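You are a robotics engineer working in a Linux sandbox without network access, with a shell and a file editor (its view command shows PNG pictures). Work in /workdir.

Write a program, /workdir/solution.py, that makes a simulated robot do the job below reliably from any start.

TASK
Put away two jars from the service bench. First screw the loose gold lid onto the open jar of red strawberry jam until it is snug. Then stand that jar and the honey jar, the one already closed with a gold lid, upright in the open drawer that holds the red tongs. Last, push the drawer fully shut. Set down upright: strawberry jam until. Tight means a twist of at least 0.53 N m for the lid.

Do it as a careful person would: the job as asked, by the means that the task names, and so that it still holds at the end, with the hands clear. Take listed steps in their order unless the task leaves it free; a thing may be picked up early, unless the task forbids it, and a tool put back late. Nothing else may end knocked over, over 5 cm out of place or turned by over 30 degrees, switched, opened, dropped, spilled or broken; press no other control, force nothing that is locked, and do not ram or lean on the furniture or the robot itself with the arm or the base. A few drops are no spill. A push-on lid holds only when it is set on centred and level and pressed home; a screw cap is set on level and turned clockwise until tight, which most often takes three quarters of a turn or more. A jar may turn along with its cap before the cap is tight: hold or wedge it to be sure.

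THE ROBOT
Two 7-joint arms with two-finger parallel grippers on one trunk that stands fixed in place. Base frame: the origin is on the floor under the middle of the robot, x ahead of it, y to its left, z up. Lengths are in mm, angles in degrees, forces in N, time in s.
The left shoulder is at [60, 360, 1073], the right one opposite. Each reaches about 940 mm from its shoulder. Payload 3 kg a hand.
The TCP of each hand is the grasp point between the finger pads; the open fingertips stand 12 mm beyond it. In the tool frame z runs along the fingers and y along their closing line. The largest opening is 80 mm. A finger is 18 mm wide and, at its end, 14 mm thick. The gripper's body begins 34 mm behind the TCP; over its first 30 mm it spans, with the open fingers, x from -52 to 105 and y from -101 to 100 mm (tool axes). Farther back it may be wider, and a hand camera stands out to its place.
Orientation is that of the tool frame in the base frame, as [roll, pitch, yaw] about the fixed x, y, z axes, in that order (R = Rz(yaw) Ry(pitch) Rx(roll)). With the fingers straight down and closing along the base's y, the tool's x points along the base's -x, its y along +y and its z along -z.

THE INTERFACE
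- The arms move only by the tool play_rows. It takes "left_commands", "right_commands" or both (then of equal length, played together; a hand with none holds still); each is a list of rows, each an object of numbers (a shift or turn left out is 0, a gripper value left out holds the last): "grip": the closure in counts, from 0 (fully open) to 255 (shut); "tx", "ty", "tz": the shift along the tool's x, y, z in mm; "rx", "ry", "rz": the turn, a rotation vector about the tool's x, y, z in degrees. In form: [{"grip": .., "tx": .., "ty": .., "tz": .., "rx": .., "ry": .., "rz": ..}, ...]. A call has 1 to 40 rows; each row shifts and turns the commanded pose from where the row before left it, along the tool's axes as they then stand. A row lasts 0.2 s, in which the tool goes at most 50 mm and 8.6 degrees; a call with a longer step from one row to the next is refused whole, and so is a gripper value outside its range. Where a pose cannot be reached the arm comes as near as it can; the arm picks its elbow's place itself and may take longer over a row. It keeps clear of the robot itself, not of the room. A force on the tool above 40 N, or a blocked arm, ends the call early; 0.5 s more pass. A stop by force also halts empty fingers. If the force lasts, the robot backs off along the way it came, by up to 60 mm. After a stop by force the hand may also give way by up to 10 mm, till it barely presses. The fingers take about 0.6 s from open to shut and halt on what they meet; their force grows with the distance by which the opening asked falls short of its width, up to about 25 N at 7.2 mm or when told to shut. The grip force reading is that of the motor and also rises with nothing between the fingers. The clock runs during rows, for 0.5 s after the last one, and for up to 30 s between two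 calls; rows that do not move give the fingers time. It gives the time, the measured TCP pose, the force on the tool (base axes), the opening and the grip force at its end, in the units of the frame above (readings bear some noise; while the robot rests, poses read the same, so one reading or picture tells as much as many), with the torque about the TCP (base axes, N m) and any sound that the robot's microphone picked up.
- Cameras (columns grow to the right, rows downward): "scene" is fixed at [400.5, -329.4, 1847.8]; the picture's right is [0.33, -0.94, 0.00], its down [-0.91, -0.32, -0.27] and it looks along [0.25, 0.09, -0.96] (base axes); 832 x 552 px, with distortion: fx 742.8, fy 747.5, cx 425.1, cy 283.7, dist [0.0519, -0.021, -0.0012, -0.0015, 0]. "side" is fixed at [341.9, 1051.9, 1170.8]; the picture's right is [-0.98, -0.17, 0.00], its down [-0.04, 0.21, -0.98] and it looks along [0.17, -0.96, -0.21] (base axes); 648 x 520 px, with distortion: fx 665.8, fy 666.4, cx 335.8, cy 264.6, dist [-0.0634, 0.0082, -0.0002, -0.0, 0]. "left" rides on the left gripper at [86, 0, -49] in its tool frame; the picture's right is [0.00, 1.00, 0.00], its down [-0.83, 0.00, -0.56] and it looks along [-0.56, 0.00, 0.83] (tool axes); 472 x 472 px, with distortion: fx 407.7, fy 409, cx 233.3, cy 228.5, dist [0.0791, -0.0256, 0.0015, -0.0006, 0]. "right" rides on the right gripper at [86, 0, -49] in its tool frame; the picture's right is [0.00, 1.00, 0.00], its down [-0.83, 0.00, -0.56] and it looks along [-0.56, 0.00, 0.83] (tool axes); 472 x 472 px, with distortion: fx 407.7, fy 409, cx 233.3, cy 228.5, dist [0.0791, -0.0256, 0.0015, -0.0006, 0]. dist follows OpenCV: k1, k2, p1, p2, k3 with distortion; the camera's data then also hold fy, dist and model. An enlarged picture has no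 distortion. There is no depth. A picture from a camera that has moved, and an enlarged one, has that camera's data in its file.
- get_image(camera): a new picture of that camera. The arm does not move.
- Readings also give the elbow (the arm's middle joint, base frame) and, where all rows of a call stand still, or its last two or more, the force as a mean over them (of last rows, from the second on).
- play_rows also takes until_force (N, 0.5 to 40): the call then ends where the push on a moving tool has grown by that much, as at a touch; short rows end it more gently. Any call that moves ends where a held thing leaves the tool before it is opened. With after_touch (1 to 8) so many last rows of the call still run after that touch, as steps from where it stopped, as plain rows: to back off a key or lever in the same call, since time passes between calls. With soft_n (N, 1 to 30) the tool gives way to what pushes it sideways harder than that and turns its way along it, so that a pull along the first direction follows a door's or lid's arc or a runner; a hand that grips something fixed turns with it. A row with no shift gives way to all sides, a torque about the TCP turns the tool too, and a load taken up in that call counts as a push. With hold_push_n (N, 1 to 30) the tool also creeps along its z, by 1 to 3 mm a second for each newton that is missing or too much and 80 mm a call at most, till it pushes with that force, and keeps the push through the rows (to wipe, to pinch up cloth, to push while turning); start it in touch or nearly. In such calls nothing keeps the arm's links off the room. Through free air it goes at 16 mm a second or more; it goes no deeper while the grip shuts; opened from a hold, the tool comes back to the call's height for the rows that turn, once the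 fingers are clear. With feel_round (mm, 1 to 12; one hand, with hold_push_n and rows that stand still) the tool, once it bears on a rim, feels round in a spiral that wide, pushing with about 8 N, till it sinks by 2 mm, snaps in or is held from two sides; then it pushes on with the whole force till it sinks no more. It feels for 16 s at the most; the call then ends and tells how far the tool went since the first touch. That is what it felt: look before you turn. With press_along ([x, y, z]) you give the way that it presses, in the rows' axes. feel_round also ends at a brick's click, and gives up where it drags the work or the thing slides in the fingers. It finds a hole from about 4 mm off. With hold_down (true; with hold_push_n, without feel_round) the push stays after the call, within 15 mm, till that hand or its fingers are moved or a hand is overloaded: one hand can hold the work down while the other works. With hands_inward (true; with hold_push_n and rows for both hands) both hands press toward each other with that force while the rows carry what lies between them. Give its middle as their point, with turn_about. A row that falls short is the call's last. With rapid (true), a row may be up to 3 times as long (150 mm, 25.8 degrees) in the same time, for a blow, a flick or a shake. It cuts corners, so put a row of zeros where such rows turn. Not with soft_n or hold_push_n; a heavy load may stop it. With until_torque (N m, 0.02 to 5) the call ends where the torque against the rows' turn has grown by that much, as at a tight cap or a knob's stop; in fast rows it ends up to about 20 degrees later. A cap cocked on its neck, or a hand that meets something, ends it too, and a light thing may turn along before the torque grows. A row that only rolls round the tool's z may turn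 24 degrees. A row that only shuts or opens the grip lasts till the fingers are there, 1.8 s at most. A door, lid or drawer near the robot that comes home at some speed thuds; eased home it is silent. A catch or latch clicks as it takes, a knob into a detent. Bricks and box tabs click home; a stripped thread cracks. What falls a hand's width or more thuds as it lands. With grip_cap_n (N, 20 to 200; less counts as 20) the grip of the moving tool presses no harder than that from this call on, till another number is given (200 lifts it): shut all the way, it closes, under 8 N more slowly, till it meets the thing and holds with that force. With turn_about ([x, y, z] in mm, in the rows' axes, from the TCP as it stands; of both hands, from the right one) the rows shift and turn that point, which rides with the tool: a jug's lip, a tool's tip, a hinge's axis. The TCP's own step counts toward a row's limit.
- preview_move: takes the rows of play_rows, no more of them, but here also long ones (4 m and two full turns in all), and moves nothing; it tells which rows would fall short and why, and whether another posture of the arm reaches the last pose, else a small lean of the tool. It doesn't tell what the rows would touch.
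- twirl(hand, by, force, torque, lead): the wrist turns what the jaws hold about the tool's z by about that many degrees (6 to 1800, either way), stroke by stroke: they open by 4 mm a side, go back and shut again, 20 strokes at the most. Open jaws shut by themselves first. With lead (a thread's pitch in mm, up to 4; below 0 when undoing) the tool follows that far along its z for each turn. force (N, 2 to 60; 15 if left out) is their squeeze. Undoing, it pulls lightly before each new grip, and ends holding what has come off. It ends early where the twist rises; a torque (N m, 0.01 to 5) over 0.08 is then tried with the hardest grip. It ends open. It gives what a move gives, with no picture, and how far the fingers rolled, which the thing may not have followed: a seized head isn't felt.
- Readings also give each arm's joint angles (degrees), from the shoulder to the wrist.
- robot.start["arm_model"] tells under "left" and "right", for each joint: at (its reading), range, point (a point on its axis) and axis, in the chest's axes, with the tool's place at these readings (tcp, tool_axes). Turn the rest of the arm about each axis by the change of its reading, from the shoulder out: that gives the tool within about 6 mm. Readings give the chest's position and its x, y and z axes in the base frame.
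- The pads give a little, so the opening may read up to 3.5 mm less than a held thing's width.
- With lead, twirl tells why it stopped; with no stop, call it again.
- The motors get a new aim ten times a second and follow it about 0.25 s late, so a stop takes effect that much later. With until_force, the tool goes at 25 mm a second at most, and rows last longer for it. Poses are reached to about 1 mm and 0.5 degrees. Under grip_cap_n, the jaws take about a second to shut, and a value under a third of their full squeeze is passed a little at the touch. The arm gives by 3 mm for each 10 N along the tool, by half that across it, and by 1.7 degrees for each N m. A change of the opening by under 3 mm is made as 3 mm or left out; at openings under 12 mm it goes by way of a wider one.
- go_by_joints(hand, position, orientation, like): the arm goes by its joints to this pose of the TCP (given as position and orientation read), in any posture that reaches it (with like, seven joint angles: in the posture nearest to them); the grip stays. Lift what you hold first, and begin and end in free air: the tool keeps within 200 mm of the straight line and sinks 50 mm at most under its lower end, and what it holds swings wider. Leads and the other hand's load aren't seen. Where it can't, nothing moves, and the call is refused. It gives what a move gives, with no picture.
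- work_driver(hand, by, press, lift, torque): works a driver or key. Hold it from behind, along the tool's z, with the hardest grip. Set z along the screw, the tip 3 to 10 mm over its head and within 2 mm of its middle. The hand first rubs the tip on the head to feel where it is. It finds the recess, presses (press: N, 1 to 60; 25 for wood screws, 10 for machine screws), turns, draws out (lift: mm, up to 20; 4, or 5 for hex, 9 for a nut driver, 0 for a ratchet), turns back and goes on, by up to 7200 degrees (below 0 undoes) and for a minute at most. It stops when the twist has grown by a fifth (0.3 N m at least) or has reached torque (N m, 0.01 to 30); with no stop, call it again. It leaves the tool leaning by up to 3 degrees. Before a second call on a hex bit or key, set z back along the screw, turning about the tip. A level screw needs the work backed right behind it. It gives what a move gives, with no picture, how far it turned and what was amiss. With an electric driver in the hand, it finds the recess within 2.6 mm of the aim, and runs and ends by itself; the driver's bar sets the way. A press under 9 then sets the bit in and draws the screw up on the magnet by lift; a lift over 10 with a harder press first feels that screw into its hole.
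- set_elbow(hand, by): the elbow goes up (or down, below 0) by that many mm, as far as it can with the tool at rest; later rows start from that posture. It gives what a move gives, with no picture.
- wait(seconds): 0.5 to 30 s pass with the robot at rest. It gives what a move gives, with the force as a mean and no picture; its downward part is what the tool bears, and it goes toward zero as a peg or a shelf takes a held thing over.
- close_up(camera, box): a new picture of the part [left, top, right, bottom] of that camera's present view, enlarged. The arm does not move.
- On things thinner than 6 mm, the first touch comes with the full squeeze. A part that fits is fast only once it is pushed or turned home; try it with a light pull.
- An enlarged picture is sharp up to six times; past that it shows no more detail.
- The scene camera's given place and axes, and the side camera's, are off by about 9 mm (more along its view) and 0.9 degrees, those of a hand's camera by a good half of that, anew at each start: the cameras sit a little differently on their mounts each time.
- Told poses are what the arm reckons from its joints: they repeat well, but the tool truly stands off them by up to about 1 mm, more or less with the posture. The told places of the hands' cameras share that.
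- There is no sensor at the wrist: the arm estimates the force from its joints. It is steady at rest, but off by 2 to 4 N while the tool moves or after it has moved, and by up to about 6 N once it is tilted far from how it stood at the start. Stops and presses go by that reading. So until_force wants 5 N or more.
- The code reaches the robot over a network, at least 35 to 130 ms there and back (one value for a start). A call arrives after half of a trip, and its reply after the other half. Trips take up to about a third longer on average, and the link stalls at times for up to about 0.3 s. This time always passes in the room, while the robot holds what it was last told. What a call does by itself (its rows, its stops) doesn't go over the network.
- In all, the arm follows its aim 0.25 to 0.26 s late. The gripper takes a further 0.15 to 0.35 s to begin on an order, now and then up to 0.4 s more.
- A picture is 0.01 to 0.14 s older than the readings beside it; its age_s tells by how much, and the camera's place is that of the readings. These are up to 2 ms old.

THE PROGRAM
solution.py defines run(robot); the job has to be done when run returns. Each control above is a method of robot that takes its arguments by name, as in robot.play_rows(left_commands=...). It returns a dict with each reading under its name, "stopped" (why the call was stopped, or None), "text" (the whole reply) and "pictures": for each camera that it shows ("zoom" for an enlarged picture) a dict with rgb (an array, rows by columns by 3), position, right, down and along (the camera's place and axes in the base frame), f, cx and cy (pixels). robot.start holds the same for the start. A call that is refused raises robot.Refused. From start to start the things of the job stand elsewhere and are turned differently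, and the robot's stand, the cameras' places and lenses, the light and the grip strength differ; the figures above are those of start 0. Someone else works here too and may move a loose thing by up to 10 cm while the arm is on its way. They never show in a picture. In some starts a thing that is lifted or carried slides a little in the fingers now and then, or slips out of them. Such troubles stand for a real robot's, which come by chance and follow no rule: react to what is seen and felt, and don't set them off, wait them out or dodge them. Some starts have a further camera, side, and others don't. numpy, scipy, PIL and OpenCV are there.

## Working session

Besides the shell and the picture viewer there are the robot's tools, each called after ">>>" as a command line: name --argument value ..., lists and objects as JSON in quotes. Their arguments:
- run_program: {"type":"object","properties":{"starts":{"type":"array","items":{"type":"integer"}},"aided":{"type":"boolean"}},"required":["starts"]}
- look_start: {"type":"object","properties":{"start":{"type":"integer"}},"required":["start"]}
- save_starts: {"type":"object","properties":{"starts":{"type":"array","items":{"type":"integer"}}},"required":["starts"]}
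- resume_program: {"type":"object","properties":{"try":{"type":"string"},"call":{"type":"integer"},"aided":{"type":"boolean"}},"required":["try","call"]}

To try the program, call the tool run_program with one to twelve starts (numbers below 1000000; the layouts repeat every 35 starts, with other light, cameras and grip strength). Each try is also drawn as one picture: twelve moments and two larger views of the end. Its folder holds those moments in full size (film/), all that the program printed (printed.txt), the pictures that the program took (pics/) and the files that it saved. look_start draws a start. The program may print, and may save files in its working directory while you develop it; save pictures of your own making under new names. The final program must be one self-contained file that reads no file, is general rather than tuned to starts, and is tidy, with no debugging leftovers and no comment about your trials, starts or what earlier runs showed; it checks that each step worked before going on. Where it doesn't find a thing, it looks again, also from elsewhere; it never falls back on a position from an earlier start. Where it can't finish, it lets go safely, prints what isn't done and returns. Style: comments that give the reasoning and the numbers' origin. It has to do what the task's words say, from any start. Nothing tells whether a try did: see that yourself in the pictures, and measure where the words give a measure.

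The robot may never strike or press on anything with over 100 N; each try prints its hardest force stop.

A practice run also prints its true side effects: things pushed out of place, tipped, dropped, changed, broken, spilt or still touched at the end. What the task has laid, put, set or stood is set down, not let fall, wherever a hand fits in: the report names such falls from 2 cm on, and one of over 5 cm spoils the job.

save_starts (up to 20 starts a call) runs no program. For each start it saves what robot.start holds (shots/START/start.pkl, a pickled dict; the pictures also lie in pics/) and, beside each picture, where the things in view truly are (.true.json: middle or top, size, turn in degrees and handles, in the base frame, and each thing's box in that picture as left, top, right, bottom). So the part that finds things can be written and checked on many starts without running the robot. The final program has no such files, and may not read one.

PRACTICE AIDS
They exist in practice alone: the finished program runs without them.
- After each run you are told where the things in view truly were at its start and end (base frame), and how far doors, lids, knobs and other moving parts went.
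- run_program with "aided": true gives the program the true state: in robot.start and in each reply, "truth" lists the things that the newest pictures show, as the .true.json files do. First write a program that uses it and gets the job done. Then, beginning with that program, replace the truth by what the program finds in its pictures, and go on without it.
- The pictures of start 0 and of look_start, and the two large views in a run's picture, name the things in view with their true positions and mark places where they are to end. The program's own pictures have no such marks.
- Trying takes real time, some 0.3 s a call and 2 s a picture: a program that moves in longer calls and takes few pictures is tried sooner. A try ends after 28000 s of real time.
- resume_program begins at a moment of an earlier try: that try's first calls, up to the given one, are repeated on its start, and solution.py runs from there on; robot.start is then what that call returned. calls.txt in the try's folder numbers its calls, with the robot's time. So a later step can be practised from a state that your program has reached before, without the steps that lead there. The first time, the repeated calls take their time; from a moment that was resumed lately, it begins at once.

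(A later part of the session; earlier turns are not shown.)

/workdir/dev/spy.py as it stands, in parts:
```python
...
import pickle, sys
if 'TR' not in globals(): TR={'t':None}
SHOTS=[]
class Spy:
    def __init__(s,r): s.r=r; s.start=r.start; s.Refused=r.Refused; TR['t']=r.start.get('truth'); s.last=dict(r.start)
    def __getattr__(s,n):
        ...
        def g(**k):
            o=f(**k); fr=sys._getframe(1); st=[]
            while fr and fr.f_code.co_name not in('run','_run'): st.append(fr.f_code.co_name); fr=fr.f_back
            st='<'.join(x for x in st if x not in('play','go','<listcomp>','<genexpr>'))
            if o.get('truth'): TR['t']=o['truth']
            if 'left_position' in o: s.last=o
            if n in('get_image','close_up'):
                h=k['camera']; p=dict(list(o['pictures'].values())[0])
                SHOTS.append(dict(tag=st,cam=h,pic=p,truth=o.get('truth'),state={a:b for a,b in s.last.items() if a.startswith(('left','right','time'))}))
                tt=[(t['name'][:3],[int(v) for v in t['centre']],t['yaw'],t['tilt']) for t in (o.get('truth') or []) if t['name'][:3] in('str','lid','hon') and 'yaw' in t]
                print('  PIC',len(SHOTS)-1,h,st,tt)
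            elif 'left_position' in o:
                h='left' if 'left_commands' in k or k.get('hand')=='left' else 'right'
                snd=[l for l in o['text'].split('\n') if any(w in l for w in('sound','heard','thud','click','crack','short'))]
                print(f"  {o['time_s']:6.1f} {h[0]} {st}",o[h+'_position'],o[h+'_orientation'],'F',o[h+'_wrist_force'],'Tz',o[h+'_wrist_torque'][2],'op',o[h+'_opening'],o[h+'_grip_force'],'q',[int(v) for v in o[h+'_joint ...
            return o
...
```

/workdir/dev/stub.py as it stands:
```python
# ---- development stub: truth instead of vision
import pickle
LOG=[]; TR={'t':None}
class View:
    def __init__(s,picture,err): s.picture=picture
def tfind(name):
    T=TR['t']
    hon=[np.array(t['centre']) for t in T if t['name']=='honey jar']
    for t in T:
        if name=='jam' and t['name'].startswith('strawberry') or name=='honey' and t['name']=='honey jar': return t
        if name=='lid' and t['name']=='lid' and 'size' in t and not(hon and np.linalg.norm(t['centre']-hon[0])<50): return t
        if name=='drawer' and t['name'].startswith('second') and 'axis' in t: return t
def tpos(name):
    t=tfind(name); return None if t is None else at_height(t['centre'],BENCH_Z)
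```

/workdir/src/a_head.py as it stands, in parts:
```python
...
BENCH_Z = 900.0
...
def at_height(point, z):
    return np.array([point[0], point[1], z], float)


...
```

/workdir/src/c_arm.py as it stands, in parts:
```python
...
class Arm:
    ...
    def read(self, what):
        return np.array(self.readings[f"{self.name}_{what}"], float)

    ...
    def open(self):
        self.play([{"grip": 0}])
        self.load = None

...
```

>>> run_program --starts '[4,7,22,25]' --aided true

```text
start 4: the program crashed; ended at 31 s after 21 calls; force stops 0; side effects: none; picture: runs/005_start4/film.png
truly, at the start (base frame, mm): strawberry jam jar middle [755.0, -687.0, 951.0], turned -149.0 degrees; honey jar middle [977.0, -492.0, 948.0], turned -81.0 degrees; second left service bench drawer middle [747.0, -567.0, 626.0], slid to 240.0 (shut 0.0, open 655.0); lid middle [695.0, -620.0, 907.0], turned -135.0 degrees
truly, at the end (base frame, mm): strawberry jam jar middle [755.0, -687.0, 951.0], turned -149.0 degrees; honey jar middle [977.0, -492.0, 948.0], turned -81.0 degrees; second left service bench drawer middle [747.0, -567.0, 626.0], slid to 240.0 (shut 0.0, open 655.0)
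truly, parts that move: second left service bench drawer slides from 0 (shut) to 655 (open) mm: 240 at the start, 240 to 240 on the way, 240 at the end
1.3, 0.6] Tz -0.06 op 80.0 0.2 q [-3, -29, 8, 107, 4, 101, -30] 
  PIC 2 right look [('str', [755, -687, 951], -149.0, 0), ('hon', [977, -492, 948], -81.0, 0)]
    17.1 r move<<lambda> [298.8, -500.7, 1299.3] [179.8, 0.2, 179.6] F [0.8, 0.5, -0.1] Tz -0.21 op 80.0 0.1 q [-18, -46, -6, 125, -4, 101, -23] 
    19.4 l move [420.3, 298.8, 1339.5] [179.9, -0.1, -144.8] F [-0.3, 0.3, 2.2] Tz -0.15 op 80.0 0.0 q [33, -30, -15, 107, -7, 102, 53] 
  PIC 3 left look [('str', [755, -687, 951], -149.0, 0), ('hon', [977, -492, 948], -81.0, 0)]
    21.4 l move [419.5, 300.6, 1340.6] [180.0, 0.4, 179.6] F [-0.1, -0.2, 0.7] Tz -0.16 op 80.0 0.0 q [41, -32, -20, 107, -11, 102, 21] 
  PIC 4 left look [('str', [755, -687, 951], -149.0, 0), ('hon', [977, -492, 948], -81.0, 0)]
    23.4 l move [420.2, 300.3, 1340.3] [-179.9, -0.1, 145.4] F [-0.7, -0.5, 1.1] Tz -0.09 op 80.0 0.0 q [50, -34, -25, 106, -14, 104, -9] 
  PIC 5 left look [('str', [755, -687, 951], -149.0, 0), ('hon', [977, -492, 948], -81.0, 0)]
    25.6 l move<<lambda> [300.0, 501.0, 1299.8] [179.9, -0.2, 179.6] F [-1.0, -2.2, -0.1] Tz -0.3 op 80.0 0.2 q [29, -58, -27, 122, -24, 110, 4] 
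    28.3 r move [605.2, -424.2, 1129.8] [180.0, -21.9, 135.1] F [0.2, -0.3, -1.2] Tz -0.09 op 80.0 0.0 q [-18, 10, 7, 95, 10, 93, 33] 
  PIC 6 right look [('str', [755, -687, 951], -149.0, 0), ('hon', [977, -492, 948], -81.0, 0), ('lid', [695, -620, 907], -135.0, 0), ('lid', [977, -492, 992], -81.0, 0)]
    31.1 r move<<lambda> [300.4, -500.9, 1300.5] [179.9, -0.1, 179.9] F [1.9, -0.4, -1.9] Tz -0.04 op 80.0 0.1 q [-19, -46, -6, 124, -4, 101, -24] 
Traceback (most recent call last):
  File "solution.py", line 324, in run
    try: _run(Spy(robot))
         ~~~~^^^^^^^^^^^^
  File "solution.py", line 284, in run
    P=tpos(name); a=min(arms,key=lambda a:apart(a.shoulder,P)); psi=a.bearing_to(P)
                    ~~~^^^^^^^^^^^^^^^^^^^^^^^^^^^^^^^^^^^^^^^
  File "solution.py", line 284, in <lambda>
    P=tpos(name); a=min(arms,key=lambda a:apart(a.shoulder,P)); psi=a.bearing_to(P)
                                          ~~~~~^^^^^^^^^^^^^^
  File "solution.py", line 61, in apart
    return float(np.hypot(a[0] - b[0], a[1] - b[1]))
                                 ~^^^
TypeError: 'NoneType' object is not subscriptable

start 7: the program crashed; ended at 33 s after 21 calls; force stops 0; side effects: none; picture: runs/005_start7/film.png
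truly, at the start (base frame, mm): strawberry jam jar middle [735.0, -204.0, 951.0], turned 174.0 degrees; second left service bench drawer inside top [651.0, 77.0, 610.0], turned -90.0 degrees; honey jar middle [541.0, 31.0, 948.0], turned -152.0 degrees; second left service bench drawer middle [579.0, 77.0, 626.0], slid to 240.0 (shut 0.0, open 655.0); toast rack middle [758.0, 170.0, 960.0], turned -90.0 degrees; lid middle [541.0, 31.0, 992.0], turned -152.0 degrees; lid middle [523.0, -60.0, 907.0], turned -90.0 degrees; toaster cancel button middle [925.0, 200.0, 938.0], slid to -0.0 (shut 0.0, open 2.0); toaster browning dial middle [922.0, 140.0, 938.0], turned to 100.0 degrees (shut 0.0, open 250.0)
truly, at the end (base frame, mm): strawberry jam jar middle [735.0, -204.0, 951.0], turned 174.0 degrees; second left service bench drawer inside top [651.0, 77.0, 610.0], turned -90.0 degrees; honey jar middle [541.0, 31.0, 948.0], turned -152.0 degrees; second left service bench drawer middle [579.0, 77.0, 626.0], slid to 240.0 (shut 0.0, open 655.0)
truly, parts that move: second left service bench drawer slides from 0 (shut) to 655 (open) mm: 240 at the start, 240 to 240 on the way, 240 at the end; toaster cancel button slides from 0 (shut) to 2 (open) mm: -0 at the start, -0 to -0 on the way, -0 at the end; toaster browning dial turns from 0 (shut) to 250 (open) degrees: 100 at the start, 100 to 100 on the way, 100 at the end
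79.9, 0.2, -144.9] F [0.5, -1.0, -0.9] Tz -0.24 op 80.1 0.1 q [7, -29, 1, 107, 1, 101, -26] 
  PIC 2 right look [('str', [735, -204, 951], 174.0, 0), ('hon', [541, 31, 948], -152.0, 0)]
    17.7 r move<<lambda> [298.9, -500.4, 1300.7] [-179.9, -0.1, 179.8] F [-0.6, -2.2, 0.5] Tz -0.18 op 80.1 0.0 q [-8, -47, -11, 124, -8, 102, -17] 
    19.9 l move [419.7, 300.1, 1340.4] [180.0, 0.0, -145.0] F [-1.0, -0.7, 1.3] Tz 0.08 op 80.1 0.1 q [-9, -30, 12, 107, 6, 102, 37] 
  PIC 3 left look [('str', [735, -204, 951], 174.0, 0), ('hon', [541, 31, 948], -152.0, 0)]
    21.9 l move [419.6, 300.2, 1339.7] [-179.9, 0.0, 180.0] F [-0.3, -0.1, 0.3] Tz -0.01 op 80.1 0.1 q [-1, -29, 6, 107, 3, 101, 5] 
  PIC 4 left look [('str', [735, -204, 951], 174.0, 0), ('hon', [541, 31, 948], -152.0, 0)]
    24.0 l move [420.3, 300.1, 1339.7] [179.8, 0.1, 145.2] F [-1.1, 0.0, -0.6] Tz 0.03 op 80.1 0.1 q [6, -29, 2, 107, 0, 101, -26] 
  PIC 5 left look [('str', [735, -204, 951], 174.0, 0), ('hon', [541, 31, 948], -152.0, 0)]
    26.3 l move<<lambda> [300.4, 500.5, 1300.4] [180.0, 0.0, -180.0] F [-0.1, -0.4, 0.4] Tz 0.05 op 80.1 0.1 q [-8, -47, -11, 124, -8, 102, -18] 
    29.6 l move [377.2, 76.0, 1129.2] [179.8, -22.1, 179.7] F [-1.8, 0.8, 0.2] Tz 0.09 op 80.1 0.0 q [2, -14, 30, 121, 18, 90, 27] 
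  PIC 6 left look [('str', [735, -204, 951], 174.0, 0), ('hon', [541, 31, 948], -152.0, 0), ('lid', [541, 31, 992], -152.0, 0), ('lid', [523, -60, 907], -90.0, 0)]
    33.1 l move<<lambda> [298.3, 501.3, 1299.4] [-179.7, 0.0, -179.5] F [-0.6, -0.4, -0.5] Tz 0.05 op 80.1 0.0 q [-8, -47, -11, 124, -8, 102, -17] 
Traceback (most recent call last):
  File "solution.py", line 324, in run
    try: _run(Spy(robot))
         ~~~~^^^^^^^^^^^^
  File "solution.py", line 284, in run
    P=tpos(name); a=min(arms,key=lambda a:apart(a.shoulder,P)); psi=a.bearing_to(P)
                    ~~~^^^^^^^^^^^^^^^^^^^^^^^^^^^^^^^^^^^^^^^
  File "solution.py", line 284, in <lambda>
    P=tpos(name); a=min(arms,key=lambda a:apart(a.shoulder,P)); psi=a.bearing_to(P)
                                          ~~~~~^^^^^^^^^^^^^^
  File "solution.py", line 61, in apart
    return float(np.hypot(a[0] - b[0], a[1] - b[1]))
                                 ~^^^
TypeError: 'NoneType' object is not subscriptable

start 22: the program crashed; ended at 33 s after 21 calls; force stops 0; side effects: none; picture: runs/005_start22/film.png
truly, at the start (base frame, mm): strawberry jam jar middle [935.0, -559.0, 951.0], turned 108.0 degrees; honey jar middle [911.0, -310.0, 948.0], turned -73.0 degrees; second left service bench drawer middle [829.0, -173.0, 626.0], slid to 240.0 (shut 0.0, open 655.0)
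truly, at the end (base frame, mm): strawberry jam jar middle [935.0, -559.0, 951.0], turned 108.0 degrees; honey jar middle [911.0, -310.0, 948.0], turned -73.0 degrees; second left service bench drawer middle [829.0, -173.0, 626.0], slid to 240.0 (shut 0.0, open 655.0)
truly, parts that move: second left service bench drawer slides from 0 (shut) to 655 (open) mm: 240 at the start, 240 to 240 on the way, 240 at the end
5.1] F [-0.5, 0.3, 0.0] Tz 0.17 op 80.0 0.1 q [6, -29, 2, 107, 1, 101, -26] 
  PIC 2 right look [('str', [935, -559, 951], 108.0, 0), ('hon', [911, -310, 948], -73.0, 0)]
    17.3 r move<<lambda> [299.4, -500.5, 1301.5] [179.9, -0.4, 179.9] F [-0.5, 0.1, 0.7] Tz 0.28 op 80.0 0.2 q [-9, -47, -11, 124, -8, 102, -18] 
    19.5 l move [419.5, 300.0, 1340.6] [179.9, 0.1, -145.1] F [0.4, -0.6, 0.6] Tz 0.29 op 80.0 0.1 q [18, -29, -5, 107, -3, 101, 47] 
  PIC 3 left look [('str', [935, -559, 951], 108.0, 0), ('hon', [911, -310, 948], -73.0, 0)]
    21.5 l move [420.1, 300.1, 1340.4] [-179.9, -0.1, 179.9] F [0.4, -0.9, -0.2] Tz 0.07 op 80.0 0.1 q [27, -30, -11, 107, -5, 102, 15] 
  PIC 4 left look [('str', [935, -559, 951], 108.0, 0), ('hon', [911, -310, 948], -73.0, 0)]
    23.4 l move [419.9, 300.5, 1339.6] [179.9, 0.2, 145.3] F [0.9, -0.5, 1.1] Tz -0.09 op 80.0 0.1 q [34, -31, -16, 107, -8, 102, -15] 
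  PIC 5 left look [('str', [935, -559, 951], 108.0, 0), ('hon', [911, -310, 948], -73.0, 0)]
    25.6 l move<<lambda> [300.0, 500.2, 1300.1] [-180.0, -0.1, -180.0] F [0.5, -0.5, 0.6] Tz -0.05 op 80.0 0.0 q [16, -53, -22, 123, -19, 106, -3] 
    29.2 r move [630.6, -174.0, 1130.9] [-179.8, -21.5, 179.8] F [-1.8, 0.0, -0.1] Tz 0.17 op 80.0 0.2 q [6, 23, 13, 76, 1, 101, 19] 
  PIC 6 right look [('str', [935, -559, 951], 108.0, 0), ('hon', [911, -310, 948], -73.0, 0), ('lid', [911, -310, 992], -73.0, 0), ('lid', [830, -432, 907], -90.0, 0)]
    32.8 r move<<lambda> [300.9, -499.7, 1301.4] [179.9, -0.2, -179.8] F [0.1, 0.1, -0.8] Tz 0.09 op 80.0 0.0 q [-9, -47, -11, 124, -8, 102, -18] 
Traceback (most recent call last):
  File "solution.py", line 324, in run
    try: _run(Spy(robot))
         ~~~~^^^^^^^^^^^^
  File "solution.py", line 284, in run
    P=tpos(name); a=min(arms,key=lambda a:apart(a.shoulder,P)); psi=a.bearing_to(P)
                    ~~~^^^^^^^^^^^^^^^^^^^^^^^^^^^^^^^^^^^^^^^
  File "solution.py", line 284, in <lambda>
    P=tpos(name); a=min(arms,key=lambda a:apart(a.shoulder,P)); psi=a.bearing_to(P)
                                          ~~~~~^^^^^^^^^^^^^^
  File "solution.py", line 61, in apart
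    return float(np.hypot(a[0] - b[0], a[1] - b[1]))
                                 ~^^^
TypeError: 'NoneType' object is not subscriptable

start 25: the program crashed; ended at 34 s after 21 calls; force stops 0; side effects: none; picture: runs/005_start25/film.png
truly, at the start (base frame, mm): strawberry jam jar middle [985.0, -280.0, 951.0], turned 16.0 degrees; honey jar middle [800.0, 11.0, 948.0], turned 77.0 degrees; second left service bench drawer middle [779.0, -23.0, 626.0], slid to 240.0 (shut 0.0, open 655.0); lid middle [800.0, 11.0, 992.0], turned 77.0 degrees; lid middle [780.0, -98.0, 907.0], turned -90.0 degrees
truly, at the end (base frame, mm): strawberry jam jar middle [985.0, -280.0, 951.0], turned 16.0 degrees; honey jar middle [800.0, 11.0, 948.0], turned 77.0 degrees; second left service bench drawer middle [779.0, -23.0, 626.0], slid to 240.0 (shut 0.0, open 655.0)
truly, parts that move: second left service bench drawer slides from 0 (shut) to 655 (open) mm: 240 at the start, 240 to 240 on the way, 240 at the end
79.8, -0.1, -145.2] F [0.3, -2.0, -3.4] Tz -0.04 op 80.0 0.1 q [4, -29, 3, 107, 1, 101, -27] 
  PIC 2 right look [('str', [985, -280, 951], 16.0, 0), ('hon', [800, 11, 948], 77.0, 0)]
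    17.4 r move<<lambda> [299.5, -500.0, 1300.1] [179.6, 0.3, -180.0] F [0.1, -2.5, -0.8] Tz -0.12 op 80.0 0.1 q [-10, -47, -10, 124, -7, 102, -19] 
    19.6 l move [420.3, 299.6, 1339.5] [179.8, -0.1, -145.1] F [-1.3, 0.2, 0.1] Tz -0.11 op 80.0 0.0 q [-1, -29, 7, 107, 3, 101, 40] 
  PIC 3 left look [('str', [985, -280, 951], 16.0, 0), ('hon', [800, 11, 948], 77.0, 0)]
    21.6 l move [420.6, 300.5, 1340.7] [-179.8, 0.3, -179.9] F [-1.3, -0.5, -0.3] Tz -0.07 op 80.0 0.0 q [6, -29, 2, 107, 1, 101, 8] 
  PIC 4 left look [('str', [985, -280, 951], 16.0, 0), ('hon', [800, 11, 948], 77.0, 0)]
    23.6 l move [419.4, 300.4, 1340.1] [179.9, -0.1, 145.1] F [-1.5, 1.1, -1.4] Tz -0.08 op 80.0 0.0 q [13, -29, -2, 107, -1, 101, -23] 
  PIC 5 left look [('str', [985, -280, 951], 16.0, 0), ('hon', [800, 11, 948], 77.0, 0)]
    25.8 l move<<lambda> [300.1, 499.5, 1299.8] [-179.7, 0.0, -179.9] F [-1.1, -0.5, -0.9] Tz -0.23 op 80.0 0.1 q [-1, -48, -15, 124, -11, 103, -14] 
    29.9 r move [579.0, -23.6, 1127.3] [-179.7, -21.8, 179.7] F [0.8, -3.7, -4.6] Tz -0.21 op 80.0 0.1 q [11, 27, 24, 73, 1, 99, 35] 
  PIC 6 right look [('str', [985, -280, 951], 16.0, 0), ('hon', [800, 11, 948], 77.0, 0), ('lid', [800, 11, 992], 77.0, 0), ('lid', [780, -98, 907], -90.0, 0)]
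    33.9 r move<<lambda> [302.1, -501.3, 1301.6] [-180.0, -0.3, -179.9] F [1.9, -0.8, -2.8] Tz -0.11 op 80.0 0.1 q [-11, -46, -10, 124, -7, 102, -19] 
Traceback (most recent call last):
  File "solution.py", line 324, in run
    try: _run(Spy(robot))
         ~~~~^^^^^^^^^^^^
  File "solution.py", line 284, in run
    P=tpos(name); a=min(arms,key=lambda a:apart(a.shoulder,P)); psi=a.bearing_to(P)
                    ~~~^^^^^^^^^^^^^^^^^^^^^^^^^^^^^^^^^^^^^^^
  File "solution.py", line 284, in <lambda>
    P=tpos(name); a=min(arms,key=lambda a:apart(a.shoulder,P)); psi=a.bearing_to(P)
                                          ~~~~~^^^^^^^^^^^^^^
  File "solution.py", line 61, in apart
    return float(np.hypot(a[0] - b[0], a[1] - b[1]))
                                 ~^^^
TypeError: 'NoneType' object is not subscriptable
```

```bash
cd /workdir; python3 - <<'E'
s=open('dev/spy.py').read()
s=s.replace("SHOTS=[]","""SHOTS=[]; LOGF=open('log.txt','w'); MEM={}
_print=print
def log(*a): _print(*a,file=LOGF,flush=True)
def print(*a): log('>>',*a); _print(*a)
def remember(T):
    hon=[np.array(t['centre']) for t in T if t['name']=='honey jar' and 'centre' in t]
    for t in T:
        if t['name'].startswith('strawberry') and 'size' in t: MEM['jam']=t
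        if t['name']=='honey jar' and 'size' in t: MEM['honey']=t
        if t['name'].startswith('second') and 'axis' in t: MEM['drawer']=t
    for t in T:
        if t['name']=='lid' and 'size' in t and not('honey' in MEM and np.linalg.norm(np.subtract(t['centre'],MEM['honey']['centre']))<50): MEM['lid']=t""")
s=s.replace("TR['t']=r.start.get('truth');","remember(r.start.get('truth') or []);").replace("if o.get('truth'): TR['t']=o['truth']","remember(o.get('truth') or [])")
s=s.replace("print('  PIC'","log('  PIC'").replace('print(f"  {o','log(f"  {o').replace("truth=o.get('truth'),","truth=o.get('truth'),mem=dict(MEM),").replace("if 'TR' not in globals(): TR={'t':None}\n","")
open('dev/spy.py','w').write(s)
open('dev/stub.py','w').write('''# ---- development stub: truth instead of vision
class View:
    def __init__(s,picture,err): s.picture=picture
def tfind(name): return MEM.get(name)
def tpos(name):
    t=tfind(name); return None if t is None else at_height(t['centre'],BENCH_Z)
''')
s=open('dev/collect.py').read()
s=s.replace("P=tpos(name); a=min","P=tpos(name)\n        if P is None: continue\n        a=min")
open('dev/collect.py','w').write(s)
E
cat src/a_head.py dev/stub.py src/c_arm.py dev/collect.py dev/spy.py > solution.py
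```

```text
(no output)
```

>>> run_program --starts '[0,2,3,4,7,9,11,14,22,24,25,30]' --aided true

```text
start 0: the program ran to its end; ended at 89 s after 43 calls; force stops 0; side effects: none; picture: runs/006_start0/film.png
truly, at the start (base frame, mm): strawberry jam jar middle [802.0, -372.0, 951.0], turned 33.0 degrees; honey jar middle [710.0, -122.0, 948.0], turned -142.0 degrees; second left service bench drawer middle [679.0, -223.0, 626.0], slid to 240.0 (shut 0.0, open 655.0); lid middle [710.0, -122.0, 992.0], turned -142.0 degrees; toast rack middle [915.0, -67.0, 960.0], turned -90.0 degrees
truly, at the end (base frame, mm): strawberry jam jar middle [802.0, -372.0, 951.0], turned 33.0 degrees; honey jar middle [710.0, -122.0, 948.0], turned -142.0 degrees; second left service bench drawer middle [679.0, -223.0, 626.0], slid to 240.0 (shut 0.0, open 655.0)
truly, parts that move: second left service bench drawer slides from 0 (shut) to 655 (open) mm: 240 at the start, 240 to 240 on the way, 240 at the end; top left service bench drawer slides from 0 (shut) to 655 (open) mm: 0 at the start, 0 to 0 on the way, 0 at the end; toaster browning dial turns from 0 (shut) to 250 (open) degrees: 100 at the start, 100 to 100 on the way, 100 at the end; toaster cancel button slides from 0 (shut) to 2 (open) mm: -0 at the start, -0 to -0 on the way, -0 at the end; sandwich press switch turns from -7 (shut) to 7 (open) degrees: -7 at the start, -7 to -7 on the way, -7 at the end; sandwich press lid turns from 0 (shut) to 100 (open) degrees: -0 at the start, -0 to -0 on the way, -0 at the end; toaster lever slides from 0 (shut) to 76 (open) mm: -0 at the start, -0 to -0 on the way, -0 at the end

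start 2: the program ran to its end; ended at 87 s after 42 calls; force stops 0; side effects: none; picture: runs/006_start2/film.png
truly, at the start (base frame, mm): strawberry jam jar middle [728.0, -232.0, 951.0], turned -11.0 degrees; second left service bench drawer inside top [701.0, 227.0, 610.0], turned -90.0 degrees; honey jar middle [827.0, 4.0, 948.0], turned 11.0 degrees; second left service bench drawer middle [629.0, 227.0, 626.0], slid to 240.0 (shut 0.0, open 655.0); lid middle [630.0, -33.0, 907.0], turned -90.0 degrees; lid middle [827.0, 4.0, 992.0], turned 11.0 degrees; slice of bread middle [897.0, -310.0, 929.0]
truly, at the end (base frame, mm): strawberry jam jar middle [728.0, -232.0, 951.0], turned -11.0 degrees; second left service bench drawer inside top [701.0, 227.0, 610.0], turned -90.0 degrees; honey jar middle [827.0, 4.0, 948.0], turned 11.0 degrees; second left service bench drawer middle [629.0, 227.0, 626.0], slid to 240.0 (shut 0.0, open 655.0)
truly, parts that move: second left service bench drawer slides from 0 (shut) to 655 (open) mm: 240 at the start, 240 to 240 on the way, 240 at the end; sandwich press switch turns from -7 (shut) to 7 (open) degrees: -7 at the start, -7 to -7 on the way, -7 at the end; sandwich press lid turns from 0 (shut) to 100 (open) degrees: -0 at the start, -0 to -0 on the way, -0 at the end; toaster browning dial turns from 0 (shut) to 250 (open) degrees: 100 at the start, 100 to 100 on the way, 100 at the end; toaster lever slides from 0 (shut) to 76 (open) mm: -0 at the start, -0 to -0 on the way, -0 at the end; top left service bench drawer slides from 0 (shut) to 655 (open) mm: 0 at the start, 0 to 0 on the way, 0 at the end

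start 3: the program ran to its end; ended at 89 s after 42 calls; force stops 0; side effects: none; picture: runs/006_start3/film.png
truly, at the start (base frame, mm): strawberry jam jar middle [813.0, -149.0, 951.0], turned -128.0 degrees; second left service bench drawer inside top [751.0, 77.0, 610.0], turned -90.0 degrees; honey jar middle [641.0, 77.0, 948.0], turned -76.0 degrees; second left service bench drawer middle [679.0, 77.0, 626.0], slid to 240.0 (shut 0.0, open 655.0); lid middle [641.0, 77.0, 992.0], turned -76.0 degrees; lid middle [680.0, -10.0, 907.0], turned -90.0 degrees; sandwich press switch middle [999.0, -280.0, 928.0], turned to -7.0 degrees (shut -7.0, open 7.0); toast rack middle [915.0, 220.0, 960.0], turned -90.0 degrees; slice of bread middle [947.0, -460.0, 929.0]
truly, at the end (base frame, mm): strawberry jam jar middle [813.0, -149.0, 951.0], turned -128.0 degrees; second left service bench drawer inside top [751.0, 77.0, 610.0], turned -90.0 degrees; honey jar middle [641.0, 77.0, 948.0], turned -76.0 degrees; second left service bench drawer middle [679.0, 77.0, 626.0], slid to 240.0 (shut 0.0, open 655.0)
truly, parts that move: second left service bench drawer slides from 0 (shut) to 655 (open) mm: 240 at the start, 240 to 240 on the way, 240 at the end; sandwich press switch turns from -7 (shut) to 7 (open) degrees: -7 at the start, -7 to -7 on the way, -7 at the end; top left service bench drawer slides from 0 (shut) to 655 (open) mm: 0 at the start, 0 to 0 on the way, 0 at the end; toaster browning dial turns from 0 (shut) to 250 (open) degrees: 100 at the start, 100 to 100 on the way, 100 at the end; toaster cancel button slides from 0 (shut) to 2 (open) mm: -0 at the start, -0 to -0 on the way, -0 at the end; sandwich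 press lid turns from 0 (shut) to 100 (open) degrees: -0 at the start, -0 to -0 on the way, -0 at the end

start 4: the program crashed; ended at 76 s after 41 calls; force stops 0; side effects: none; picture: runs/006_start4/film.png
truly, at the start (base frame, mm): strawberry jam jar middle [755.0, -687.0, 951.0], turned -149.0 degrees; honey jar middle [977.0, -492.0, 948.0], turned -81.0 degrees; second left service bench drawer middle [747.0, -567.0, 626.0], slid to 240.0 (shut 0.0, open 655.0); lid middle [695.0, -620.0, 907.0], turned -135.0 degrees
truly, at the end (base frame, mm): strawberry jam jar middle [755.0, -687.0, 951.0], turned -149.0 degrees; honey jar middle [977.0, -492.0, 948.0], turned -81.0 degrees; second left service bench drawer middle [747.0, -567.0, 626.0], slid to 240.0 (shut 0.0, open 655.0); lid middle [977.0, -492.0, 992.0], turned -81.0 degrees; toast rack middle [1024.0, -623.0, 960.0], turned -135.0 degrees; lid middle [695.0, -620.0, 907.0], turned -135.0 degrees; toaster cancel button middle [1079.0, -725.0, 938.0], slid to -0.0 (shut 0.0, open 2.0); toaster browning dial middle [1034.0, -765.0, 938.0], turned to 100.0 degrees (shut 0.0, open 250.0); toaster lever middle [1132.0, -821.0, 1026.0], slid to -0.0 (shut 0.0, open 76.0)
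truly, parts that move: second left service bench drawer slides from 0 (shut) to 655 (open) mm: 240 at the start, 240 to 240 on the way, 240 at the end; top left service bench drawer slides from 0 (shut) to 655 (open) mm: 0 at the start, 0 to 0 on the way, 0 at the end; toaster browning dial turns from 0 (shut) to 250 (open) degrees: 100 at the start, 100 to 100 on the way, 100 at the end; toaster cancel button slides from 0 (shut) to 2 (open) mm: -0 at the start, -0 to -0 on the way, -0 at the end; sandwich press switch turns from -7 (shut) to 7 (open) degrees: -7 at the start, -7 to -7 on the way, -7 at the end; sandwich press lid turns from 0 (shut) to 100 (open) degrees: -0 at the start, -0 to -0 on the way, -0 at the end; toaster lever slides from 0 (shut) to 76 (open) mm: -0 at the start, -0 to -0 on the way, -0 at the end
Traceback (most recent call last):
  File "solution.py", line 328, in run
    try: _run(Spy(robot))
         ~~~~^^^^^^^^^^^^
  File "solution.py", line 289, in run
    a.move(a.drawn_in(at_height(Q,1200),ang),ang); a.move(a.drawn_in(Q,ang)); a.look()
                                                   ~~~~~~^^^^^^^^^^^^^^^^^^^
  File "solution.py", line 226, in move
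    raise Trouble(f"the {self.name} arm cannot reach {np.round(position)}")
<run_path>.Trouble: the right arm cannot reach [ 916. -483. 1060.]

start 7: the program ran to its end; ended at 91 s after 45 calls; force stops 0; side effects: none; picture: runs/006_start7/film.png
truly, at the start (base frame, mm): strawberry jam jar middle [735.0, -204.0, 951.0], turned 174.0 degrees; second left service bench drawer inside top [651.0, 77.0, 610.0], turned -90.0 degrees; honey jar middle [541.0, 31.0, 948.0], turned -152.0 degrees; second left service bench drawer middle [579.0, 77.0, 626.0], slid to 240.0 (shut 0.0, open 655.0); toast rack middle [758.0, 170.0, 960.0], turned -90.0 degrees; lid middle [541.0, 31.0, 992.0], turned -152.0 degrees; lid middle [523.0, -60.0, 907.0], turned -90.0 degrees; toaster cancel button middle [925.0, 200.0, 938.0], slid to -0.0 (shut 0.0, open 2.0); toaster browning dial middle [922.0, 140.0, 938.0], turned to 100.0 degrees (shut 0.0, open 250.0)
truly, at the end (base frame, mm): strawberry jam jar middle [735.0, -204.0, 951.0], turned 174.0 degrees; second left service bench drawer inside top [651.0, 77.0, 610.0], turned -90.0 degrees; honey jar middle [541.0, 31.0, 948.0], turned -152.0 degrees; second left service bench drawer middle [579.0, 77.0, 626.0], slid to 240.0 (shut 0.0, open 655.0)
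truly, parts that move: second left service bench drawer slides from 0 (shut) to 655 (open) mm: 240 at the start, 240 to 240 on the way, 240 at the end; toaster cancel button slides from 0 (shut) to 2 (open) mm: -0 at the start, -0 to -0 on the way, -0 at the end; toaster browning dial turns from 0 (shut) to 250 (open) degrees: 100 at the start, 100 to 100 on the way, 100 at the end; top left service bench drawer slides from 0 (shut) to 655 (open) mm: 0 at the start, 0 to 0 on the way, 0 at the end; sandwich press switch turns from -7 (shut) to 7 (open) degrees: -7 at the start, -7 to -7 on the way, -7 at the end; sandwich press lid turns from 0 (shut) to 100 (open) degrees: -0 at the start, -0 to -0 on the way, -0 at the end

start 9: the program ran to its end; ended at 87 s after 40 calls; force stops 0; side effects: none; picture: runs/006_start9/film.png
truly, at the start (base frame, mm): strawberry jam jar middle [669.0, -233.0, 951.0], turned -177.0 degrees; honey jar middle [849.0, 100.0, 948.0], turned -3.0 degrees; second left service bench drawer middle [679.0, 277.0, 626.0], slid to 240.0 (shut 0.0, open 655.0); lid middle [680.0, -3.0, 907.0], turned -90.0 degrees; lid middle [849.0, 100.0, 992.0], turned -3.0 degrees; slice of bread middle [947.0, -260.0, 929.0]
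truly, at the end (base frame, mm): strawberry jam jar middle [669.0, -233.0, 951.0], turned -177.0 degrees; honey jar middle [849.0, 100.0, 948.0], turned -3.0 degrees; second left service bench drawer middle [679.0, 277.0, 626.0], slid to 240.0 (shut 0.0, open 655.0)
truly, parts that move: second left service bench drawer slides from 0 (shut) to 655 (open) mm: 240 at the start, 240 to 240 on the way, 240 at the end; sandwich press switch turns from -7 (shut) to 7 (open) degrees: -7 at the start, -7 to -7 on the way, -7 at the end; sandwich press lid turns from 0 (shut) to 100 (open) degrees: -0 at the start, -0 to -0 on the way, -0 at the end; toaster browning dial turns from 0 (shut) to 250 (open) degrees: 100 at the start, 100 to 100 on the way, 100 at the end; toaster cancel button slides from 0 (shut) to 2 (open) mm: -0 at the start, -0 to -0 on the way, -0 at the end; toaster lever slides from 0 (shut) to 76 (open) mm: -0 at the start, -0 to -0 on the way, -0 at the end; top left service bench drawer slides from 0 (shut) to 655 (open) mm: 0 at the start, 0 to 0 on the way, 0 at the end

start 11: the program ran to its end; ended at 92 s after 41 calls; force stops 0; side effects: none; picture: runs/006_start11/film.png
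truly, at the start (base frame, mm): strawberry jam jar middle [779.0, -289.0, 951.0], turned -30.0 degrees; second left service bench drawer inside top [751.0, 77.0, 610.0], turned -90.0 degrees; honey jar middle [852.0, 137.0, 948.0], turned 41.0 degrees; second left service bench drawer middle [679.0, 77.0, 626.0], slid to 240.0 (shut 0.0, open 655.0); lid middle [852.0, 137.0, 992.0], turned 41.0 degrees; lid middle [680.0, 44.0, 907.0], turned -90.0 degrees; toast rack middle [915.0, 274.0, 960.0], turned -90.0 degrees
truly, at the end (base frame, mm): strawberry jam jar middle [779.0, -289.0, 951.0], turned -30.0 degrees; second left service bench drawer inside top [751.0, 77.0, 610.0], turned -90.0 degrees; honey jar middle [852.0, 137.0, 948.0], turned 41.0 degrees; second left service bench drawer middle [679.0, 77.0, 626.0], slid to 240.0 (shut 0.0, open 655.0)
truly, parts that move: second left service bench drawer slides from 0 (shut) to 655 (open) mm: 240 at the start, 240 to 240 on the way, 240 at the end; toaster browning dial turns from 0 (shut) to 250 (open) degrees: 100 at the start, 100 to 100 on the way, 100 at the end; top left service bench drawer slides from 0 (shut) to 655 (open) mm: 0 at the start, 0 to 0 on the way, 0 at the end; toaster cancel button slides from 0 (shut) to 2 (open) mm: -0 at the start, -0 to -0 on the way, -0 at the end; sandwich press switch turns from -7 (shut) to 7 (open) degrees: -7 at the start, -7 to -7 on the way, -7 at the end; sandwich press lid turns from 0 (shut) to 100 (open) degrees: -0 at the start, -0 to -0 on the way, -0 at the end; toaster lever slides from 0 (shut) to 76 (open) mm: -0 at the start, -0 to -0 on the way, -0 at the end

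start 14: the program ran to its end; ended at 86 s after 41 calls; force stops 0; side effects: none; picture: runs/006_start14/film.png
truly, at the start (base frame, mm): strawberry jam jar middle [907.0, -345.0, 951.0], turned -62.0 degrees; honey jar middle [791.0, 324.0, 948.0], turned 62.0 degrees; second left service bench drawer middle [779.0, 177.0, 626.0], slid to 240.0 (shut 0.0, open 655.0); lid middle [791.0, 324.0, 992.0], turned 62.0 degrees; lid middle [780.0, -100.0, 907.0], turned -90.0 degrees
truly, at the end (base frame, mm): strawberry jam jar middle [907.0, -345.0, 951.0], turned -62.0 degrees; honey jar middle [791.0, 324.0, 948.0], turned 62.0 degrees; second left service bench drawer middle [779.0, 177.0, 626.0], slid to 240.0 (shut 0.0, open 655.0)
truly, parts that move: second left service bench drawer slides from 0 (shut) to 655 (open) mm: 240 at the start, 240 to 240 on the way, 240 at the end; sandwich press switch turns from -7 (shut) to 7 (open) degrees: -7 at the start, -7 to -7 on the way, -7 at the end; sandwich press lid turns from 0 (shut) to 100 (open) degrees: -0 at the start, -0 to -0 on the way, -0 at the end; toaster browning dial turns from 0 (shut) to 250 (open) degrees: 100 at the start, 100 to 100 on the way, 100 at the end; top left service bench drawer slides from 0 (shut) to 655 (open) mm: 0 at the start, 0 to 0 on the way, 0 at the end; toaster lever slides from 0 (shut) to 76 (open) mm: -0 at the start, -0 to -0 on the way, -0 at the end

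start 22: the program ran to its end; ended at 84 s after 38 calls; force stops 0; side effects: none; picture: runs/006_start22/film.png
truly, at the start (base frame, mm): strawberry jam jar middle [935.0, -559.0, 951.0], turned 108.0 degrees; honey jar middle [911.0, -310.0, 948.0], turned -73.0 degrees; second left service bench drawer middle [829.0, -173.0, 626.0], slid to 240.0 (shut 0.0, open 655.0)
truly, at the end (base frame, mm): strawberry jam jar middle [935.0, -559.0, 951.0], turned 108.0 degrees; honey jar middle [911.0, -310.0, 948.0], turned -73.0 degrees; second left service bench drawer middle [829.0, -173.0, 626.0], slid to 240.0 (shut 0.0, open 655.0)
truly, parts that move: second left service bench drawer slides from 0 (shut) to 655 (open) mm: 240 at the start, 240 to 240 on the way, 240 at the end; sandwich press switch turns from -7 (shut) to 7 (open) degrees: -7 at the start, -7 to -7 on the way, -7 at the end; sandwich press lid turns from 0 (shut) to 100 (open) degrees: -0 at the start, -0 to -0 on the way, -0 at the end; toaster browning dial turns from 0 (shut) to 250 (open) degrees: 100 at the start, 100 to 100 on the way, 100 at the end; top left service bench drawer slides from 0 (shut) to 655 (open) mm: 0 at the start, 0 to 0 on the way, 0 at the end; toaster cancel button slides from 0 (shut) to 2 (open) mm: -0 at the start, -0 to -0 on the way, -0 at the end

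start 24: the program ran to its end; ended at 89 s after 41 calls; force stops 0; side effects: none; picture: runs/006_start24/film.png
truly, at the start (base frame, mm): strawberry jam jar middle [893.0, 36.0, 951.0], turned -32.0 degrees; honey jar middle [800.0, 156.0, 948.0], turned 125.0 degrees; second left service bench drawer middle [679.0, 77.0, 626.0], slid to 240.0 (shut 0.0, open 655.0); lid middle [680.0, 67.0, 907.0], turned -90.0 degrees; lid middle [800.0, 156.0, 992.0], turned 125.0 degrees
truly, at the end (base frame, mm): strawberry jam jar middle [893.0, 36.0, 951.0], turned -32.0 degrees; honey jar middle [800.0, 156.0, 948.0], turned 125.0 degrees; second left service bench drawer middle [679.0, 77.0, 626.0], slid to 240.0 (shut 0.0, open 655.0)
truly, parts that move: second left service bench drawer slides from 0 (shut) to 655 (open) mm: 240 at the start, 240 to 240 on the way, 240 at the end; toaster browning dial turns from 0 (shut) to 250 (open) degrees: 100 at the start, 100 to 100 on the way, 100 at the end; top left service bench drawer slides from 0 (shut) to 655 (open) mm: 0 at the start, 0 to 0 on the way, 0 at the end; toaster cancel button slides from 0 (shut) to 2 (open) mm: -0 at the start, -0 to -0 on the way, -0 at the end; toaster lever slides from 0 (shut) to 76 (open) mm: -0 at the start, -0 to -0 on the way, -0 at the end; sandwich press lid turns from 0 (shut) to 100 (open) degrees: -0 at the start, -0 to -0 on the way, -0 at the end; sandwich press switch turns from -7 (shut) to 7 (open) degrees: -7 at the start, -7 to -7 on the way, -7 at the end

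start 25: the program ran to its end; ended at 88 s after 39 calls; force stops 0; side effects: none; picture: runs/006_start25/film.png
truly, at the start (base frame, mm): strawberry jam jar middle [985.0, -280.0, 951.0], turned 16.0 degrees; honey jar middle [800.0, 11.0, 948.0], turned 77.0 degrees; second left service bench drawer middle [779.0, -23.0, 626.0], slid to 240.0 (shut 0.0, open 655.0); lid middle [800.0, 11.0, 992.0], turned 77.0 degrees; lid middle [780.0, -98.0, 907.0], turned -90.0 degrees
truly, at the end (base frame, mm): strawberry jam jar middle [985.0, -280.0, 951.0], turned 16.0 degrees; honey jar middle [800.0, 11.0, 948.0], turned 77.0 degrees; second left service bench drawer middle [779.0, -23.0, 626.0], slid to 240.0 (shut 0.0, open 655.0)
truly, parts that move: second left service bench drawer slides from 0 (shut) to 655 (open) mm: 240 at the start, 240 to 240 on the way, 240 at the end; top left service bench drawer slides from 0 (shut) to 655 (open) mm: 0 at the start, 0 to 0 on the way, 0 at the end; toaster browning dial turns from 0 (shut) to 250 (open) degrees: 100 at the start, 100 to 100 on the way, 100 at the end; toaster cancel button slides from 0 (shut) to 2 (open) mm: -0 at the start, -0 to -0 on the way, -0 at the end; sandwich press switch turns from -7 (shut) to 7 (open) degrees: -7 at the start, -7 to -7 on the way, -7 at the end; sandwich press lid turns from 0 (shut) to 100 (open) degrees: -0 at the start, -0 to -0 on the way, -0 at the end

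start 30: the program ran to its end; ended at 86 s after 42 calls; force stops 0; side effects: none; picture: runs/006_start30/film.png
truly, at the start (base frame, mm): strawberry jam jar middle [816.0, 10.0, 951.0], turned 72.0 degrees; honey jar middle [519.0, 526.0, 948.0], turned 40.0 degrees; second left service bench drawer middle [567.0, 322.0, 626.0], slid to 240.0 (shut 0.0, open 655.0); lid middle [519.0, 526.0, 992.0], turned 40.0 degrees; toast rack middle [643.0, 581.0, 960.0], turned -45.0 degrees; lid middle [639.0, 252.0, 907.0], turned -45.0 degrees; toaster cancel button middle [725.0, 654.0, 938.0], slid to -0.0 (shut 0.0, open 2.0); toaster browning dial middle [765.0, 609.0, 938.0], turned to 100.0 degrees (shut 0.0, open 250.0)
truly, at the end (base frame, mm): strawberry jam jar middle [816.0, 10.0, 951.0], turned 72.0 degrees; honey jar middle [519.0, 526.0, 948.0], turned 40.0 degrees; second left service bench drawer middle [567.0, 322.0, 626.0], slid to 240.0 (shut 0.0, open 655.0); lid middle [519.0, 526.0, 992.0], turned 40.0 degrees
truly, parts that move: second left service bench drawer slides from 0 (shut) to 655 (open) mm: 240 at the start, 240 to 240 on the way, 240 at the end; toaster cancel button slides from 0 (shut) to 2 (open) mm: -0 at the start, -0 to -0 on the way, -0 at the end; toaster browning dial turns from 0 (shut) to 250 (open) degrees: 100 at the start, 100 to 100 on the way, 100 at the end; top left service bench drawer slides from 0 (shut) to 655 (open) mm: 0 at the start, 0 to 0 on the way, 0 at the end; sandwich press switch turns from -7 (shut) to 7 (open) degrees: -7 at the start, -7 to -7 on the way, -7 at the end; toaster lever slides from 0 (shut) to 76 (open) mm: -0 at the start, -0 to -0 on the way, -0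 at the end
```

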